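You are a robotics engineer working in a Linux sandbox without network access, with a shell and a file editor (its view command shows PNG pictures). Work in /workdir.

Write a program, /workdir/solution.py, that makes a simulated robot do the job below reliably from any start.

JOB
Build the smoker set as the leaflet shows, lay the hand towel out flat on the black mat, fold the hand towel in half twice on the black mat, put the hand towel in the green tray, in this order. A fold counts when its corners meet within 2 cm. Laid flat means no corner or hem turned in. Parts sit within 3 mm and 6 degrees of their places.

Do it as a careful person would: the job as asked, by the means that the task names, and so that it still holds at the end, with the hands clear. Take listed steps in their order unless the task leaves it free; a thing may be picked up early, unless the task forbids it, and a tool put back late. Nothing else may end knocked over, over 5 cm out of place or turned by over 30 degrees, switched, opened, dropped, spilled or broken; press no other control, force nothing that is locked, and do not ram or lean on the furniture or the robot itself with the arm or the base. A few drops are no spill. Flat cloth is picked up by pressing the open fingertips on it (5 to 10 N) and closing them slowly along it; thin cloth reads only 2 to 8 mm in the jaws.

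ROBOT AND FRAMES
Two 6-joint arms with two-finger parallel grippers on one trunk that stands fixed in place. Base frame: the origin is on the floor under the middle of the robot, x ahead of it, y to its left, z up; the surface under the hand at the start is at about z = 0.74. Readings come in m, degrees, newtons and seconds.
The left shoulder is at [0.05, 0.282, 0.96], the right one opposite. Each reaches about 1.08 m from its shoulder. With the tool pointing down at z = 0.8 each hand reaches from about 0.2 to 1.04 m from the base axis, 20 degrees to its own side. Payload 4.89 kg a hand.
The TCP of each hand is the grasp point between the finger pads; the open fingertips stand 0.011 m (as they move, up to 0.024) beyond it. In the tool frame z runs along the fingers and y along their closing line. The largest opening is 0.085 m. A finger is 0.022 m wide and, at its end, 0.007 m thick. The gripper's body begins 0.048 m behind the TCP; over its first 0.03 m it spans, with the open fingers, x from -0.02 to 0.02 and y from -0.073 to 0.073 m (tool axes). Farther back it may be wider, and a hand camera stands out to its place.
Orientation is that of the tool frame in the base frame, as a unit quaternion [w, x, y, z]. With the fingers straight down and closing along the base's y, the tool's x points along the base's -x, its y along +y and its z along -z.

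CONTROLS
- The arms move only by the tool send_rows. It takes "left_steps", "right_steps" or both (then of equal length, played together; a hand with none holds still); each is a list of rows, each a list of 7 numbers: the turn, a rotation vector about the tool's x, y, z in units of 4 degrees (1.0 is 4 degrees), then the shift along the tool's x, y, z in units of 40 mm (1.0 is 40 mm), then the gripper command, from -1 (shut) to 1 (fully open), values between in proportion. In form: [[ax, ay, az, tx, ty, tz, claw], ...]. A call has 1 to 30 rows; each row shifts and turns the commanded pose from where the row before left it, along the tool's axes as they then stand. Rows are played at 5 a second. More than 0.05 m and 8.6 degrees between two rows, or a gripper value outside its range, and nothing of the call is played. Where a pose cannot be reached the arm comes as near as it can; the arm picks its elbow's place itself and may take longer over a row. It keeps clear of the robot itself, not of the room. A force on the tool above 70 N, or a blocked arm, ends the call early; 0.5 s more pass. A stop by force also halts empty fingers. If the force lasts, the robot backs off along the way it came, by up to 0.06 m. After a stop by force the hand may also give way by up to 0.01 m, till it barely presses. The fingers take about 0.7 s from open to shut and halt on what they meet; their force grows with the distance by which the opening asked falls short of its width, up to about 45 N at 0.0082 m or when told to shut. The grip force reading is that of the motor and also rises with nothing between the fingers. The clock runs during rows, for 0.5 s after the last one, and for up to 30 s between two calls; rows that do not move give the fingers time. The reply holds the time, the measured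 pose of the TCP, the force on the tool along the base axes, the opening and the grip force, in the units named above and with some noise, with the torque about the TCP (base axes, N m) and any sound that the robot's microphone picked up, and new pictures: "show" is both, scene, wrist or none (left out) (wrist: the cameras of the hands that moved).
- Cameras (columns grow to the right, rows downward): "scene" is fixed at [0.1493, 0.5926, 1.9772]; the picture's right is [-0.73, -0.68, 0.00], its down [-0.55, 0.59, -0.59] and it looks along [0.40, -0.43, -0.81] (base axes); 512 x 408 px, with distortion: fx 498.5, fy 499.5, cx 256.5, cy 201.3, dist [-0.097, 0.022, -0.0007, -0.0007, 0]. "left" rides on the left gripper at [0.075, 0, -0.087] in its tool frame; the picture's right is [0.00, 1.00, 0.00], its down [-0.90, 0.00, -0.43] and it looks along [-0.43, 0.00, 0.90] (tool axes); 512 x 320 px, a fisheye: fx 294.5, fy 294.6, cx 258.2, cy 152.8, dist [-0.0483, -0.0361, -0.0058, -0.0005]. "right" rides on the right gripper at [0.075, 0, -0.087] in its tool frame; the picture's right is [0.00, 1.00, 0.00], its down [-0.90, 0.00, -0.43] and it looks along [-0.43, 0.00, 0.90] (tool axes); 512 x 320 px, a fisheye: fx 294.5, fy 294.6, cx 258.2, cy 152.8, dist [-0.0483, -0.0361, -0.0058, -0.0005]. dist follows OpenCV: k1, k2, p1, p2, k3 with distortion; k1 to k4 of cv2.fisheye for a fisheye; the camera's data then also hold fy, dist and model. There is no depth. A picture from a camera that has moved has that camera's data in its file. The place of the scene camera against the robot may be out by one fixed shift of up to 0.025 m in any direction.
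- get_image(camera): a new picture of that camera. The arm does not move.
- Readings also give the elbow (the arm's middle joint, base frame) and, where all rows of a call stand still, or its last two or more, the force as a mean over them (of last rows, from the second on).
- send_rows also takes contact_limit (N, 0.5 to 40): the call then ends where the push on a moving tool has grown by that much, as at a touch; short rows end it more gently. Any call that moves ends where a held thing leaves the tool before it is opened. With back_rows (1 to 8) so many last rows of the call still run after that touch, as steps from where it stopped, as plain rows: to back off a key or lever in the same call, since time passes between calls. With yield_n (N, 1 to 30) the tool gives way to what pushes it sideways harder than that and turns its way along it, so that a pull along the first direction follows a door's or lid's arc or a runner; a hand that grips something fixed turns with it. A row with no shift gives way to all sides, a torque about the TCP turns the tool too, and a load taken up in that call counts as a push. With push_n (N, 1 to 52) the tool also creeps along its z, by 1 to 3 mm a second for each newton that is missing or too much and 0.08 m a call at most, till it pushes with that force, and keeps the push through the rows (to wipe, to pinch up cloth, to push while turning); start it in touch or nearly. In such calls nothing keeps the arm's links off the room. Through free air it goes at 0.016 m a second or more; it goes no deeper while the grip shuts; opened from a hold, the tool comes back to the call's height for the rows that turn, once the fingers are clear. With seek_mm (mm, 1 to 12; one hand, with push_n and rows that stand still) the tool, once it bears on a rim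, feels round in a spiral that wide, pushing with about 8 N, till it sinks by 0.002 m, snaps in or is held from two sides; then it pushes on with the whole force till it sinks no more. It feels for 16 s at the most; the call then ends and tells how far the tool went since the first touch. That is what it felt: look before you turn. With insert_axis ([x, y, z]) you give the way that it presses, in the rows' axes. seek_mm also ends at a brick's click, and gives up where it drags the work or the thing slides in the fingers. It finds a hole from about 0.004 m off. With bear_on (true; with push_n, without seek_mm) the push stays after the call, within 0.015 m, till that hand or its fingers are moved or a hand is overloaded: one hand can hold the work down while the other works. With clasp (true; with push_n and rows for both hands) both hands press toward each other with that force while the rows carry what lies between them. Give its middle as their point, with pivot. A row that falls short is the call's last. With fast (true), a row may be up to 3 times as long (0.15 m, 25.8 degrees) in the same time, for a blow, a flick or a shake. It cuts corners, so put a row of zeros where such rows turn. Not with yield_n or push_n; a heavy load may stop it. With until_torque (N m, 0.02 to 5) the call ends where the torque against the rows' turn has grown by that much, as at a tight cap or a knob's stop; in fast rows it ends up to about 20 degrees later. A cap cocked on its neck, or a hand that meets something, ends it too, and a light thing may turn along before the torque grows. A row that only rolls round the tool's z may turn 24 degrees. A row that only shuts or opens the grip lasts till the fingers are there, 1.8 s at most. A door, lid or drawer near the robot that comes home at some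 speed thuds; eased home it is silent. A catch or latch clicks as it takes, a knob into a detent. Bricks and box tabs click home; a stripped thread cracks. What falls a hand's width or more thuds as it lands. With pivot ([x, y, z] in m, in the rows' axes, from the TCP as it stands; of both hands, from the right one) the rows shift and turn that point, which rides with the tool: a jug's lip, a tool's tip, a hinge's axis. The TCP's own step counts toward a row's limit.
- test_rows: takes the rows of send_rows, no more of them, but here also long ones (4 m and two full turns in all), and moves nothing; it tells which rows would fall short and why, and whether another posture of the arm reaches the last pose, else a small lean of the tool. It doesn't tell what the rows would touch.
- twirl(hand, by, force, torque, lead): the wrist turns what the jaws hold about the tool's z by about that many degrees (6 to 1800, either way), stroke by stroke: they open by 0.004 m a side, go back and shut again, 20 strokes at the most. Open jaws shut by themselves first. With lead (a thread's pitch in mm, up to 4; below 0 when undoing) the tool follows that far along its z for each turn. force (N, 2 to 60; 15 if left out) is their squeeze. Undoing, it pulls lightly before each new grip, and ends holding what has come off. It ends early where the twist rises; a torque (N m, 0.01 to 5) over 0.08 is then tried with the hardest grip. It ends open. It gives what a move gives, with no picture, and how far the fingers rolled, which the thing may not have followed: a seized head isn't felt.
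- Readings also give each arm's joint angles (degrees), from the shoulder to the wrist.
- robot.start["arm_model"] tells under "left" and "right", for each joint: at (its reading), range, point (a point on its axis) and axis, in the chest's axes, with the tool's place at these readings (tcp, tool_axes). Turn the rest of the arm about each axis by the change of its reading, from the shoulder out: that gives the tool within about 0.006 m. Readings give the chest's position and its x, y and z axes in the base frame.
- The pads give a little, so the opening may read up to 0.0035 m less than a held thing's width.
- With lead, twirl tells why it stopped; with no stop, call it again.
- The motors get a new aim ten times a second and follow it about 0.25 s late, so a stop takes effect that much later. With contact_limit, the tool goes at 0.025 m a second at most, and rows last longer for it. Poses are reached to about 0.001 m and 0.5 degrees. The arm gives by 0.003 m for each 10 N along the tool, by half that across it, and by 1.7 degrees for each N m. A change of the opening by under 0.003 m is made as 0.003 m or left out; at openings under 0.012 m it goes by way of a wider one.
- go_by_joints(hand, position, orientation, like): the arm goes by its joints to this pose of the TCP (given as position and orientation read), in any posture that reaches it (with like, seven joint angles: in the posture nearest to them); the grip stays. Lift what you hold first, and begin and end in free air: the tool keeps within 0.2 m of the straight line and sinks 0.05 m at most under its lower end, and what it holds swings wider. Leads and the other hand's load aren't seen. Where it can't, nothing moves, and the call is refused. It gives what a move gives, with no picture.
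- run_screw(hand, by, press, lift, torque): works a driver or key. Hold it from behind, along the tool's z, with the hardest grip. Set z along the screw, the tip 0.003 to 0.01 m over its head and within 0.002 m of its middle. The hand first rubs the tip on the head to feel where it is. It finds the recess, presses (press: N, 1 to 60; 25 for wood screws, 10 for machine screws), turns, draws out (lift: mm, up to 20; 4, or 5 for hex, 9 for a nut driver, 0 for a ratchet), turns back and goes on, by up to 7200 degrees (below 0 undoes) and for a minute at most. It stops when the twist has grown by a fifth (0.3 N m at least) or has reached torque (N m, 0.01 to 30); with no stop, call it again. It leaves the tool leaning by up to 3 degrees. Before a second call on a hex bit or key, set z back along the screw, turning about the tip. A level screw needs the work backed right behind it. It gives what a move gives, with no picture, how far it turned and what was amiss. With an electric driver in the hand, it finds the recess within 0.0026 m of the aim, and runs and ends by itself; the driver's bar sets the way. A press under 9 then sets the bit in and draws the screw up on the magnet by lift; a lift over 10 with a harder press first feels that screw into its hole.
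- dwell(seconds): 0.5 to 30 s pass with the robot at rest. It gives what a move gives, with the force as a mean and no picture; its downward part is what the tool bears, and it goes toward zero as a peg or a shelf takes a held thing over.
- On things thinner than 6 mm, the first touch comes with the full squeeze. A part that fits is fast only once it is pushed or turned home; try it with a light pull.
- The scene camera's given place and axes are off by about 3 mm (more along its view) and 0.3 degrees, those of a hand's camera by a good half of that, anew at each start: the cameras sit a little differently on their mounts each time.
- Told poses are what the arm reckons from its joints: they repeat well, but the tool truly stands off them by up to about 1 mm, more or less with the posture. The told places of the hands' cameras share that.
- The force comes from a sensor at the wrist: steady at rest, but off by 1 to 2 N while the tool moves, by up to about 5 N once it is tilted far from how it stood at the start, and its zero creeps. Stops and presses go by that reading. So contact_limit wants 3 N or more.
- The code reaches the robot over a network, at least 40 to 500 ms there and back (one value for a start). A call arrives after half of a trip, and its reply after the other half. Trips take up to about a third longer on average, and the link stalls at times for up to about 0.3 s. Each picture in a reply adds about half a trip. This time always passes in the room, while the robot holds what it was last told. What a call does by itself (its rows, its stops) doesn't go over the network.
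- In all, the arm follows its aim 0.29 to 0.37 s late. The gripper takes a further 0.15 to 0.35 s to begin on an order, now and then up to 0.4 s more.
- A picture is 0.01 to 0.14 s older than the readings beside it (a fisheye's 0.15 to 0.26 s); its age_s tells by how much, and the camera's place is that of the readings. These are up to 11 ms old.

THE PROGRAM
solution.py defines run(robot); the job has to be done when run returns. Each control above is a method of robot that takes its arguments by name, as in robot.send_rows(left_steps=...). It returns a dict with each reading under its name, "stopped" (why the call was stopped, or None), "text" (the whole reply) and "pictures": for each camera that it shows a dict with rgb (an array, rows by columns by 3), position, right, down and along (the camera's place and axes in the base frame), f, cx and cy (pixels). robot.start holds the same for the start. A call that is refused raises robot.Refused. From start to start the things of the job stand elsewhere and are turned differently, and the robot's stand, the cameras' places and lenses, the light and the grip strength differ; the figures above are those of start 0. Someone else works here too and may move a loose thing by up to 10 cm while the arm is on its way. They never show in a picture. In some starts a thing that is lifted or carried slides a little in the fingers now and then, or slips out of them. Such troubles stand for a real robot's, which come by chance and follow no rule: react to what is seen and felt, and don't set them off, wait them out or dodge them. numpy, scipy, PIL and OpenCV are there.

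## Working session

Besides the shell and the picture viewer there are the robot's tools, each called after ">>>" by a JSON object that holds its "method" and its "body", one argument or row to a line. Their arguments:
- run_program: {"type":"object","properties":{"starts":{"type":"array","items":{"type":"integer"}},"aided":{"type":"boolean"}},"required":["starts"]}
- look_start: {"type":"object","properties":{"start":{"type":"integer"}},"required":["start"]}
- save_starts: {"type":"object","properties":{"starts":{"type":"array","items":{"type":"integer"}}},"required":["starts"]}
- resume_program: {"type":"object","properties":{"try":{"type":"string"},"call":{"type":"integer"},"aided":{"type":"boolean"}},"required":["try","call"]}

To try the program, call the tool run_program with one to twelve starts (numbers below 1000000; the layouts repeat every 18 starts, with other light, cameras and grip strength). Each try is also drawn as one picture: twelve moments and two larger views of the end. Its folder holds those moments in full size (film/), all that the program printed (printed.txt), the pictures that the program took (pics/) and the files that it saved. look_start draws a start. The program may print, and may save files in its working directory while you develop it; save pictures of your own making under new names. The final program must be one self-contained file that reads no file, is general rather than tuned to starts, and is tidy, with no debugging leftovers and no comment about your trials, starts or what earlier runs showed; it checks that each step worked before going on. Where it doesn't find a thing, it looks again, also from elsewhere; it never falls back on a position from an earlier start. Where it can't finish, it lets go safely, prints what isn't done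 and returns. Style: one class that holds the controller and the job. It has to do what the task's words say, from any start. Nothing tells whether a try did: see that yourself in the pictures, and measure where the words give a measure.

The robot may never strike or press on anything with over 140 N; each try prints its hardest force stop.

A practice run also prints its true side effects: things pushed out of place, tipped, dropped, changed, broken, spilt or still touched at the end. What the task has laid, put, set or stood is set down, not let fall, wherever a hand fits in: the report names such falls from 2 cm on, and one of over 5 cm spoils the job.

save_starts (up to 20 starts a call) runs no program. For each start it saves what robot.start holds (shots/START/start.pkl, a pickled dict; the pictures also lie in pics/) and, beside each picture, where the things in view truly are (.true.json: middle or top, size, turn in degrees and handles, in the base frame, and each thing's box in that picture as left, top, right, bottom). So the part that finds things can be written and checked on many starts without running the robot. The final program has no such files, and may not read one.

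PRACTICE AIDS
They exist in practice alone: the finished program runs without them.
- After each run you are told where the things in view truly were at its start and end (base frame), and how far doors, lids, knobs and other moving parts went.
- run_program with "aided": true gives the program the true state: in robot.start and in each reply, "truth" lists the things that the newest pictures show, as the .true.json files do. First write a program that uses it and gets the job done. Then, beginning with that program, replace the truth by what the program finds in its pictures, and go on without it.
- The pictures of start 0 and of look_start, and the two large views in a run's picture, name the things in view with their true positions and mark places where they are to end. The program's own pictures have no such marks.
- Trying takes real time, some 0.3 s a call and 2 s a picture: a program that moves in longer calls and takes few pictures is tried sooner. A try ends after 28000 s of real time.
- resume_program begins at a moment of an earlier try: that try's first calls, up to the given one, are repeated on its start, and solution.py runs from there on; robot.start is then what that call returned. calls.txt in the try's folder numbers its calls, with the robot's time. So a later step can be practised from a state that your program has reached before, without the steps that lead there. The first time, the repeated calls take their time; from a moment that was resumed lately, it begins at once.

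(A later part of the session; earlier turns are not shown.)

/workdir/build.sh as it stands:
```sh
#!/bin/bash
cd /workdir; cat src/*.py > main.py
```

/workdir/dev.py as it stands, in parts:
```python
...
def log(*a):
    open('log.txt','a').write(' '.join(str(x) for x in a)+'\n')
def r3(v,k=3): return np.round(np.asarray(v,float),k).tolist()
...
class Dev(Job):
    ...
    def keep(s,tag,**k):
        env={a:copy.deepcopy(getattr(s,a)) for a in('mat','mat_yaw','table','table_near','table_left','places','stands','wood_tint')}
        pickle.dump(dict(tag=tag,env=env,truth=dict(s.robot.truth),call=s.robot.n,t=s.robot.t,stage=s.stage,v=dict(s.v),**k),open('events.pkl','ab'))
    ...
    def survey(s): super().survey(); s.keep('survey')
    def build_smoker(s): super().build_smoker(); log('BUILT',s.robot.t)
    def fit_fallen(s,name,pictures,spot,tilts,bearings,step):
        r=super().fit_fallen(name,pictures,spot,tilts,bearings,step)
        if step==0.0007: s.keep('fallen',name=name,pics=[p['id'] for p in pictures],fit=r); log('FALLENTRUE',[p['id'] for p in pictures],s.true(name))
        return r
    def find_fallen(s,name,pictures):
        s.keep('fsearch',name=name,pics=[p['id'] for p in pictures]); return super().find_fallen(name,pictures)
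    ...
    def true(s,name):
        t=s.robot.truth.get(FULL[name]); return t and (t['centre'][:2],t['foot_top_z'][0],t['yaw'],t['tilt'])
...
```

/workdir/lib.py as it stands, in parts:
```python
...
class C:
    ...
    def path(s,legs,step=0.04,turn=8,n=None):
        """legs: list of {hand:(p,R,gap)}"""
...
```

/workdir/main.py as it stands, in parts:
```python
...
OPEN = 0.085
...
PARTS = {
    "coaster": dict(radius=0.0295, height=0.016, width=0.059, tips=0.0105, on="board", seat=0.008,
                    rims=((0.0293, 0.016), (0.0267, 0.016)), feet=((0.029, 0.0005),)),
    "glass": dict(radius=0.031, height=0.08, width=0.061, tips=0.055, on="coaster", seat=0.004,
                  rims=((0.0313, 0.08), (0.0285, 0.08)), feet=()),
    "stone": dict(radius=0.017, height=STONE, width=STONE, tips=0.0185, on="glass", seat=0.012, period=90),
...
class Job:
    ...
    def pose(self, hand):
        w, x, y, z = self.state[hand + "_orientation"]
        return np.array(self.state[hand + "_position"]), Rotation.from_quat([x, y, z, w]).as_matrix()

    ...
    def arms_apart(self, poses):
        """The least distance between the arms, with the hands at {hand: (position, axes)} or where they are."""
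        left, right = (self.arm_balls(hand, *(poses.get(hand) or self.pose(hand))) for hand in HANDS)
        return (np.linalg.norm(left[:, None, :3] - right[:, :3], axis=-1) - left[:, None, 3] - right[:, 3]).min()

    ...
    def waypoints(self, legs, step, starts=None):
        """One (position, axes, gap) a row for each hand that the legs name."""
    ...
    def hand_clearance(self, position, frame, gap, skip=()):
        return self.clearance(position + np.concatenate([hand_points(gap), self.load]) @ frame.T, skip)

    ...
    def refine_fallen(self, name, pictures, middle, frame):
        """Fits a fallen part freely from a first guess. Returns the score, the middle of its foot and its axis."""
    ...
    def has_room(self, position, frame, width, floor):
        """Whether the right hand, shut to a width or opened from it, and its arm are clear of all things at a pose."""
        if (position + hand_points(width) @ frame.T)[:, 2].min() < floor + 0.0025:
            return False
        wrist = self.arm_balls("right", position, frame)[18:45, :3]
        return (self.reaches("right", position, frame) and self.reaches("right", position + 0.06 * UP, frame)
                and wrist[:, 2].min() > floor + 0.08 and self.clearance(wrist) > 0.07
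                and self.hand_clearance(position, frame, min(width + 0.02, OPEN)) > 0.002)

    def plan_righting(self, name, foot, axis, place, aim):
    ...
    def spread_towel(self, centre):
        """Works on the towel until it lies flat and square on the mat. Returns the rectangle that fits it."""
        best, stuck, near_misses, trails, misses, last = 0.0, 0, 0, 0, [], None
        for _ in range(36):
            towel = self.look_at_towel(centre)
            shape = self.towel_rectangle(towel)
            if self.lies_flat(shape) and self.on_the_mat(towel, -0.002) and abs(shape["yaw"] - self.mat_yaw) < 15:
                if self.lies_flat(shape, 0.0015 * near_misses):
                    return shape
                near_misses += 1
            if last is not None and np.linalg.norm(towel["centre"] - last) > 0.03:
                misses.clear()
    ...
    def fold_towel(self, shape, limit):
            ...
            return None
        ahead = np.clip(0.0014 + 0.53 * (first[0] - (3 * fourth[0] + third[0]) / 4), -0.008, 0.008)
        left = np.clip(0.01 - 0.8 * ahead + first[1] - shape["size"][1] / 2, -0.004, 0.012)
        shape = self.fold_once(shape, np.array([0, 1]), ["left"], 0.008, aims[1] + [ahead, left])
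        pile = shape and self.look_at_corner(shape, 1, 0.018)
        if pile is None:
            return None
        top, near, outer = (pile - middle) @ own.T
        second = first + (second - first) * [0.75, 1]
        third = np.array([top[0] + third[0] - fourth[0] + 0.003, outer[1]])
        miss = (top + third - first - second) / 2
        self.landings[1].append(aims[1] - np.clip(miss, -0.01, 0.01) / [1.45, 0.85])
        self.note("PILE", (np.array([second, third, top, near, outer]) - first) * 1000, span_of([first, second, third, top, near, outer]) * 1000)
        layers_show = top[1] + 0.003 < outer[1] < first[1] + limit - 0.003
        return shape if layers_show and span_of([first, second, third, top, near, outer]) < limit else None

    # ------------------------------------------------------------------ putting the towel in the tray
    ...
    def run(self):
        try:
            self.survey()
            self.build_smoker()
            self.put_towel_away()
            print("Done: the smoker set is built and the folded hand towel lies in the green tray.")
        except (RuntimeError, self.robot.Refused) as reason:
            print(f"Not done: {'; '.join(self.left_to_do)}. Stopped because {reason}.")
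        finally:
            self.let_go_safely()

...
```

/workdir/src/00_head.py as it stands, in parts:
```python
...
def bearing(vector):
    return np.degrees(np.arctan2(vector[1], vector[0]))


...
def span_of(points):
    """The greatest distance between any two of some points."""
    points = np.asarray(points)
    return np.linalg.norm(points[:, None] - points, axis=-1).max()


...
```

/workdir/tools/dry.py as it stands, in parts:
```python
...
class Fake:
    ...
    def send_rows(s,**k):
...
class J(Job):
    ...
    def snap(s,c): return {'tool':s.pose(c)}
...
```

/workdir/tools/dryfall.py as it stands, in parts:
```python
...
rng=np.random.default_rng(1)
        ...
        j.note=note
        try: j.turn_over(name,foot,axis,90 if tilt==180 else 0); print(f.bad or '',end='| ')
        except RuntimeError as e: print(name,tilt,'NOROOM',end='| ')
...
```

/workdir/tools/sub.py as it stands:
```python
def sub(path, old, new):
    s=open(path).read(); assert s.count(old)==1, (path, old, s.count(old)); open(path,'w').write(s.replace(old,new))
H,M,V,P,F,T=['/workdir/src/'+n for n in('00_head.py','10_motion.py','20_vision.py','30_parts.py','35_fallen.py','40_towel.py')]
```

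```bash
cd /workdir/tools; python3 - <<'EOF'
from sub import *
sub(T,'''        second = first + (second - first) * [0.75, 1]
''','''        if outer[1] < top[1] + 0.003:
            return None
        second = first + (second - first) * [0.75, 1]
''')
sub(T,'''        layers_show = top[1] + 0.003 < outer[1] < first[1] + limit - 0.003
        return shape if layers_show and span_of([first, second, third, top, near, outer]) < limit else None
''','''        apart = max(span_of([first, second, third, top, near, outer]), outer[1] - first[1] + 0.003)
        return shape if apart < limit else None
''')
sub(T,'for _ in range(36):','for _ in range(60):')
sub(T,'except (RuntimeError, self.robot.Refused) as reason:','except Exception as reason:')
D='/workdir/dev.py'
s=open(D).read(); a=s.index('    def fit_fallen'); b=s.index('    def find_fallen')
s=s[:a]+'''    def refine_fallen(s,name,pictures,middle,frame):
        r=super().refine_fallen(name,pictures,middle,frame); s.keep('fallen',name=name,pics=[p['id'] for p in pictures],fit=(r[0],middle[:2]))
        log('FALLEN',name,[p['id'] for p in pictures],'%.2f'%r[0],r3(r[1],4),r3(np.degrees(np.arccos(r[2][2])),0),r3(bearing(r[2]),0),s.true(name)); return r
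    def put_towel_away(s):
        try: super().put_towel_away()
        except Exception: log(traceback.format_exc()); raise
'''+s[b:]
s=s.replace("def build_smoker(s): super().build_smoker(); log('BUILT',s.robot.t)","""def build_smoker(s):
        try: super().build_smoker(); log('BUILT',s.robot.t)
        except Exception: log(traceback.format_exc()); raise""")
open(D,'w').write(s)
EOF
cd ..; ./build.sh; cat tools/dry.py; cat solution.py
```

```text
"""kinematic dry run with a fake robot and true places"""
from off import *
import os,time,traceback
os.chdir('/tmp')
class Fake:
    Refused=Exception
    def __init__(s,start): s.start=start; s.st={k:v for k,v in start.items() if k!='pictures'}; s.t=0; s.width=0.004; s.bad={}
    def flag(s,k,v): s.bad[k]=v if k not in s.bad else min(s.bad[k],v)
    def send_rows(s,**k):
        st=dict(s.st); st['stopped']=None; j=s.j; n=len(next(v for a,v in k.items() if 'steps' in a)); P={}
        for h in HANDS:
            w,x,y,z=st[h+'_orientation']; P[h]=[np.array(st[h+'_position']),Rotation.from_quat([x,y,z,w]),st[h+'_finger_gap']]
        for i in range(n):
            for h in HANDS:
                if h+'_steps' in k:
                    r=k[h+'_steps'][i]; p,R,_=P[h]
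                    assert np.linalg.norm(r[:3])*4<=8.6 and np.linalg.norm(r[3:6])*0.04<=0.05,r
                    p=p+R.apply(np.array(r[3:6])*0.04); R=R*Rotation.from_rotvec(np.radians(np.array(r[:3])*4)); g=max((r[6]+1)/2*OPEN,s.width if r[6]<-0.999 else 0); P[h]=[p,R,g]
                    a,b=j.posture(h,p,R.as_matrix())
                    if a>0.812: s.flag((j.stage,h,'reach',[f.name for f in traceback.extract_stack()][-3]),-round(float(a),3))
                    if abs(b)>172: s.flag((j.stage,h,'roll'),-round(abs(b)))
                    if j.stage not in PARTS:
                        c=j.hand_clearance(p,R.as_matrix(),g)
                        if c<0.006: s.flag((j.stage,h,'clear'),round(float(c),3))
            d=j.arms_apart({h:(P[h][0],P[h][1].as_matrix()) for h in HANDS})
            if d<0.036: s.flag((j.stage,'arms'),round(float(d),3))
            if k.get('contact_limit')==3 and np.linalg.norm((P['left'][0]-P['right'][0]))>0.256: st['stopped']='contact'; break
        for h in HANDS:
            x,y,z,w=P[h][1].as_quat(); st[h+'_orientation']=[w,x,y,z]; st[h+'_position']=P[h][0]; st[h+'_finger_gap']=P[h][2]
        s.t+=n*0.2+0.8; s.st=st; return st
class J(Job):
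    stage=None
    def snap(s,c): return {'tool':s.pose(c)}
    def measure(s,*a): return True
    def calibrate(s):
        for yaw in(-60,20,100): p=s.close_look(s.top_of('board'),yaw,0.2)
        return True
    def read_tin(s):
        for yaw in(-120,0,120): p=s.close_look(s.places['tin'][:3]+0.022*UP,yaw,0.2,42); print('<%d %.2f>'%(s.yaw_of(p['tool'][1]),p['tool'][0][2]-0.74),end='')
    def move_aside(s,name): s.stage=name; s.robot.width=PARTS[name]['width']; super().move_aside(name); print('ASIDE',name,np.round(s.in_mat_frame(s.places[name]),2)); s.stage='push'
    def place_part(s,name): s.stage=name; s.robot.width=PARTS[name]['width']; super().place_part(name); s.stage='push'
    def take(s,name,frame): print(name,round(s.yaw_of(frame)),round(np.degrees(frame[2,0])),end=' '); return super().take(name,frame)
    def corner_points(s,p,*a): print('<%d %d %.3f>'%(s.yaw_of(p['tool'][1]),np.degrees(np.arccos(-p['tool'][1][2,2])),p['tool'][0][2]-0.74),end='')
    def find_tray(s,*a): return s.places['tray']
    def move(s,*a,**k):
        t=s.robot.t; r=super().move(*a,**k)
        if t==s.robot.t: print('REFUSED',s.stage,[f.name for f in traceback.extract_stack()][-3:-1],end=' ')
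        return r
    def let_go(s,hands,*a):
        if s.stage in('lay','fold1'): print('lean',round(np.degrees(np.arccos(-s.pose('right')[1][2,2]))),end=' ')
        return super().let_go(hands,*a)
    def find_towel(s,*a): return s.fake
def rect(j,c,size,yaw=0):
    o=np.concatenate([np.linspace(a,b,int(np.linalg.norm(b-a)/0.002),endpoint=False) for a,b in zip(*(lambda k:(k,np.roll(k,-1,0)))(np.array([(1,-1),(1,1),(-1,1),(-1,-1)])*size/2))])@axes(yaw)+c
    return dict(outline=o,area=np.prod(size),centre=c,body=plan_grid(c,np.array(size)/2,0.006,yaw).reshape(-1,2),whole=True)
for s in map(int,sys.argv[1:]):
    j0=job(s); f=Fake(j0.state); j=J(f); f.j=j; T=truth(s); t0=time.time()
    j.mat=np.array(T['black mat']['top'][:2]); j.mat_yaw=0.0; j.table_near=-0.195; j.table_left=0.47
    v=np.arange(-1,0.6,0.004); j.stands=(v,np.where((v>-0.298)&(v<0.186)|(v<-0.59),0.173,9.0))
    for n,m in {**FULL,'tray':'green tray'}.items():
        t=T.get(m) or dict(centre=j.mat+[0.17,0.32],yaw=0); j.places[n]=np.array([*t['centre'][:2],0.74,t['yaw'] if n in('board','stone','tin','tray') else 0.0])
    print('\n==',s,end=' ')
    try:
        (j.build_smoker() if not os.environ.get('NOPARTS') else [j.places.pop(n) for n in FULL]); print('sim',round(f.t),'cpu',round(time.time()-t0)); f.width=0.004
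        if os.environ.get('NOTOWEL'): print(f.bad); continue
        heap=rect(j,np.array(T['hand towel']['centre'][:2]),np.array([0.15,0.17]),20)
        j.stage='look'; j.fake=heap; j.look_at_towel(heap['centre'])
        j.stage='drag'; j.drag_towel(heap,[]); j.stage='trail'; j.take_a_corner(heap,np.zeros(2),'left',[]); j.trail_towel()
        j.stage='look'; j.look_at_towel(j.mat)
        j.stage='lay'; flat=rect(j,j.on_mat(-0.01,0),np.array([0.275,0.277])); j.hang_and_lay(j.choose_pair(flat,0,[]),[])
        j.stage='look'; j.look_at_towel(j.mat)
        j.stage='close0'; [j.look_at_corner(j.towel_rectangle(flat),k,0.006) for k in(1,-1)]; j.stage='fold1'; j.fold_over(j.towel_rectangle(flat),-heading(0),HANDS,0.004,np.array([-0.004,0.007]))
        j.stage='look'; half=rect(j,j.on_mat(-0.08,0),np.array([0.136,0.277])); j.look_at_towel(half['centre'])
        j.stage='fold2'; j.fold_over(j.towel_rectangle(half),heading(90),['left'],0.008,np.array([-0.003,0.007]))
        j.stage='look'; q=rect(j,j.on_mat(-0.08,0.068),np.array([0.136,0.14])); j.look_at_towel(q['centre'])
        j.stage='close'; j.look_at_corner(j.towel_rectangle(q),1,0.018)
        j.stage='tray'; j.locate_tray(); print(j.put_in_tray(j.towel_rectangle(q)),end=' ')
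        q=rect(j,j.places['tray'][:2],np.array([0.136,0.14]),j.places['tray'][3])
        j.stage='look'; j.look_at_towel(j.places['tray'][:2]); j.stage='close2'; j.look_at_corner(j.towel_rectangle(q),1,0.018); j.stage='untray';  j.take_a_corner(q,heading(135)/2,'left',[],0.022); j.trail_towel()
    except Exception: print(traceback.format_exc()[-500:])
    print('sim',round(f.t),f.bad)
import sys; sys.path.insert(0,'/workdir')
from dev import *
def run(robot):
    t0=time.time(); j=Dev(robot)
    try:
        j.run()
    except Exception:
        log(traceback.format_exc()); print(traceback.format_exc()[-300:])
    log('END',j.robot.t,j.robot.n,round(time.time()-t0))
```

```bash
cd /workdir/tools; sed -i 's/    def measure(s,\*a): return True/    def measure(s,*a): return True\n    def stands_level(s,*a): return True/' dry.py; NOTOWEL=1 python3 dry.py 1 14 | cut -c1-400; NOPARTS=1 python3 dry.py 1 | cut -c1-400; sed -i 's/j.turn_over(name,foot,axis,90 if tilt==180 else 0)/j.turn_over(name,foot,axis)/' dryfall.py; python3 dryfall.py | cut -c1-900
cd ..; cat > solution.py <<'EOF'
import sys; sys.path.insert(0,'/workdir')
from dev import *
class Drop(Dev):
    """recovery test: lets each part go once, somewhere on its way"""
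    armed=None; dropped=()
    def carry(s,name,grip,place,yaw):
        if name not in s.dropped: s.dropped+=(name,); s.armed=name
        return super().carry(name,grip,place,yaw)
    def move(s,*legs,**k):
        if not s.armed: return super().move(*legs,**k)
        name,s.armed=s.armed,None
        rows=s.rows(s.pose('right'),s.waypoints(legs,k['step'])['right']); n=int(s.rng.integers(3,len(rows)))
        rows=rows[:n+3]
        for r in rows[max(n-2,1):]: r[6]=min(1.0,2*(PARTS[name]['width']+0.012)/OPEN-1)
        rows+=[[0,0,0,0,0,0,rows[-1][6]]]*3+[[0,0,0,0,0,0,-1]]*5
        for i in range(0,len(rows),30): s.state=s.robot.send_rows(right_steps=rows[i:i+30])
        s.snap('scene'); log('DROPPED',name,n,r3(s.pose('right')[0]),s.true(name)); return False
    def place_part(s,name):
        t=s.robot.t; super().place_part(name); log('PLACED',name,round(s.robot.t-t),s.true(name))
    def put_towel_away(s): pass
def run(robot):
    t0=time.time(); j=Drop(robot)
    try:
        j.run()
    except Exception:
        log(traceback.format_exc()); print(traceback.format_exc()[-300:])
    log('END',j.robot.t,j.robot.n,round(time.time()-t0))
EOF
```

```text
== 1 coaster 10 0 glass -30 0 stone 76 0 top -10 0 basket 10 0 lid 10 0 <-59 0.08><0 0.08><119 0.08>tin -75 0 dish -30 -6 sim 374 cpu 4
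{}

== 14 coaster 0 0 glass -20 0 stone 17 0 top -10 0 basket 10 -6 lid -20 0 <-119 0.08><0 0.08><119 0.08>tin 38 0 dish 0 -6 sim 360 cpu 4
{}

== 1 sim 0 cpu 0
lean 35 <-89 16 0.071><89 16 0.071><89 16 0.071><-89 16 0.071>lean 35 <-89 16 0.083><89 16 0.083>True <-89 16 0.083><89 16 0.083>sim 260 {}
coa90:4,-39>-104,44 t4 | coa180:-137,-29>-74,59 t90 | gla85:-128,-29>-104,54 t0 | gla180:41,49>-104,-39 t90 | top42:112,39>-104,0 t1 | top90:-27,-29>-74,59 t0 | top125:117,-39>-74,59 t24 | top180:-152,59>-104,-29 t90 | bas46:17,-19>-104,24 t0 | bas69:9,39>-104,-29 t0 | bas90:91,-29>74,59 t0 | bas180:-46,-39>-104,49 t90 | lid90:-61,-29>-104,59 t0 | lid134:-76,59>-104,-39 t33 | lid180:-130,-29>-104,59 t90 | tin89:-16,-29>-104,59 t0 | tin180:-71,-29>-104,59 t90 | dis81:-34,-39>-104,39 t0 | dis180:13,59>-104,-29 t90 | 
coa90:-85,-39>-104,44 t4 | coa180:30,-29>-74,59 t90 | gla85:100,49>-74,-34 t0 | gla180:-125,59>-104,-29 t90 | top42:-6,39>-104,0 t1 | top90:-13,49>-74,-39 t0 | top125:80,-39>104,59 t24 | top180:-105,59>-104,-29 t90 | basket 46 NOROOM| bas69:-122,9>104,59 t18 | basket 90 NOROOM| bas180:65,-39>-104,49 t90 | lid90:-138,-29>104,59 t0 | lid134:44,-39>104,59 t33 | lid180:39,-29>104,59 t90 | tin89:40,-29>-104,59 t0 | tin180:30,59>-104,-29 t90 | dis81:14,59>-104,-19 t0 | dis180:-109,59>-104,-29 t90 | 
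coa90:-14,-39>-74,44 t4 | coa180:-157,-29>-74,49 t99 | gla85:-129,49>74,-34 t0 | gla180:66,-29>-74,59 t90 | top42:33,-19>-104,19 t1 | top90:-86,-29>-74,59 t0 | top125:-57,59>74,-39 t24 | top180:-116,49>74,-39 t90 | bas46:-176,19>74,-24 t0 | bas69:91,-19>-104,49 t0 | bas90:53,9>74,-39 t39 | bas180:55,-39>-104,49 t90 | lid90:-114,49>74,-39 t0 | lid134:-76,59>74,-39 t33 | lid180:128,59>74,-29 t90 REFUSED lid ['turn_over', 'travel'] | tin89:108,-39>-104,49 t0 | tin180:128,59>74,-29 t90 | dis81:29,29>74,-39 t10 | dis180:-112,59>74,-29 t90 | 
```

```bash
cd /workdir/tools; python3 - <<'EOF'
from sub import *
sub(F,'''                and self.hand_clearance(position, frame, min(width + 0.02, OPEN)) > 0.002)''','''                and self.hand_clearance(position, frame, min(width + 0.02, OPEN)) > 0.002
                and self.arms_apart({"right": (position, frame)}) > 0.08)''')
EOF
cd ..; ./build.sh; cd tools; python3 dryfall.py | grep -oE "[a-z]+ [0-9]+ NOROOM|REFUSED [a-z]+"
```

```text
basket 46 NOROOM
basket 90 NOROOM
```

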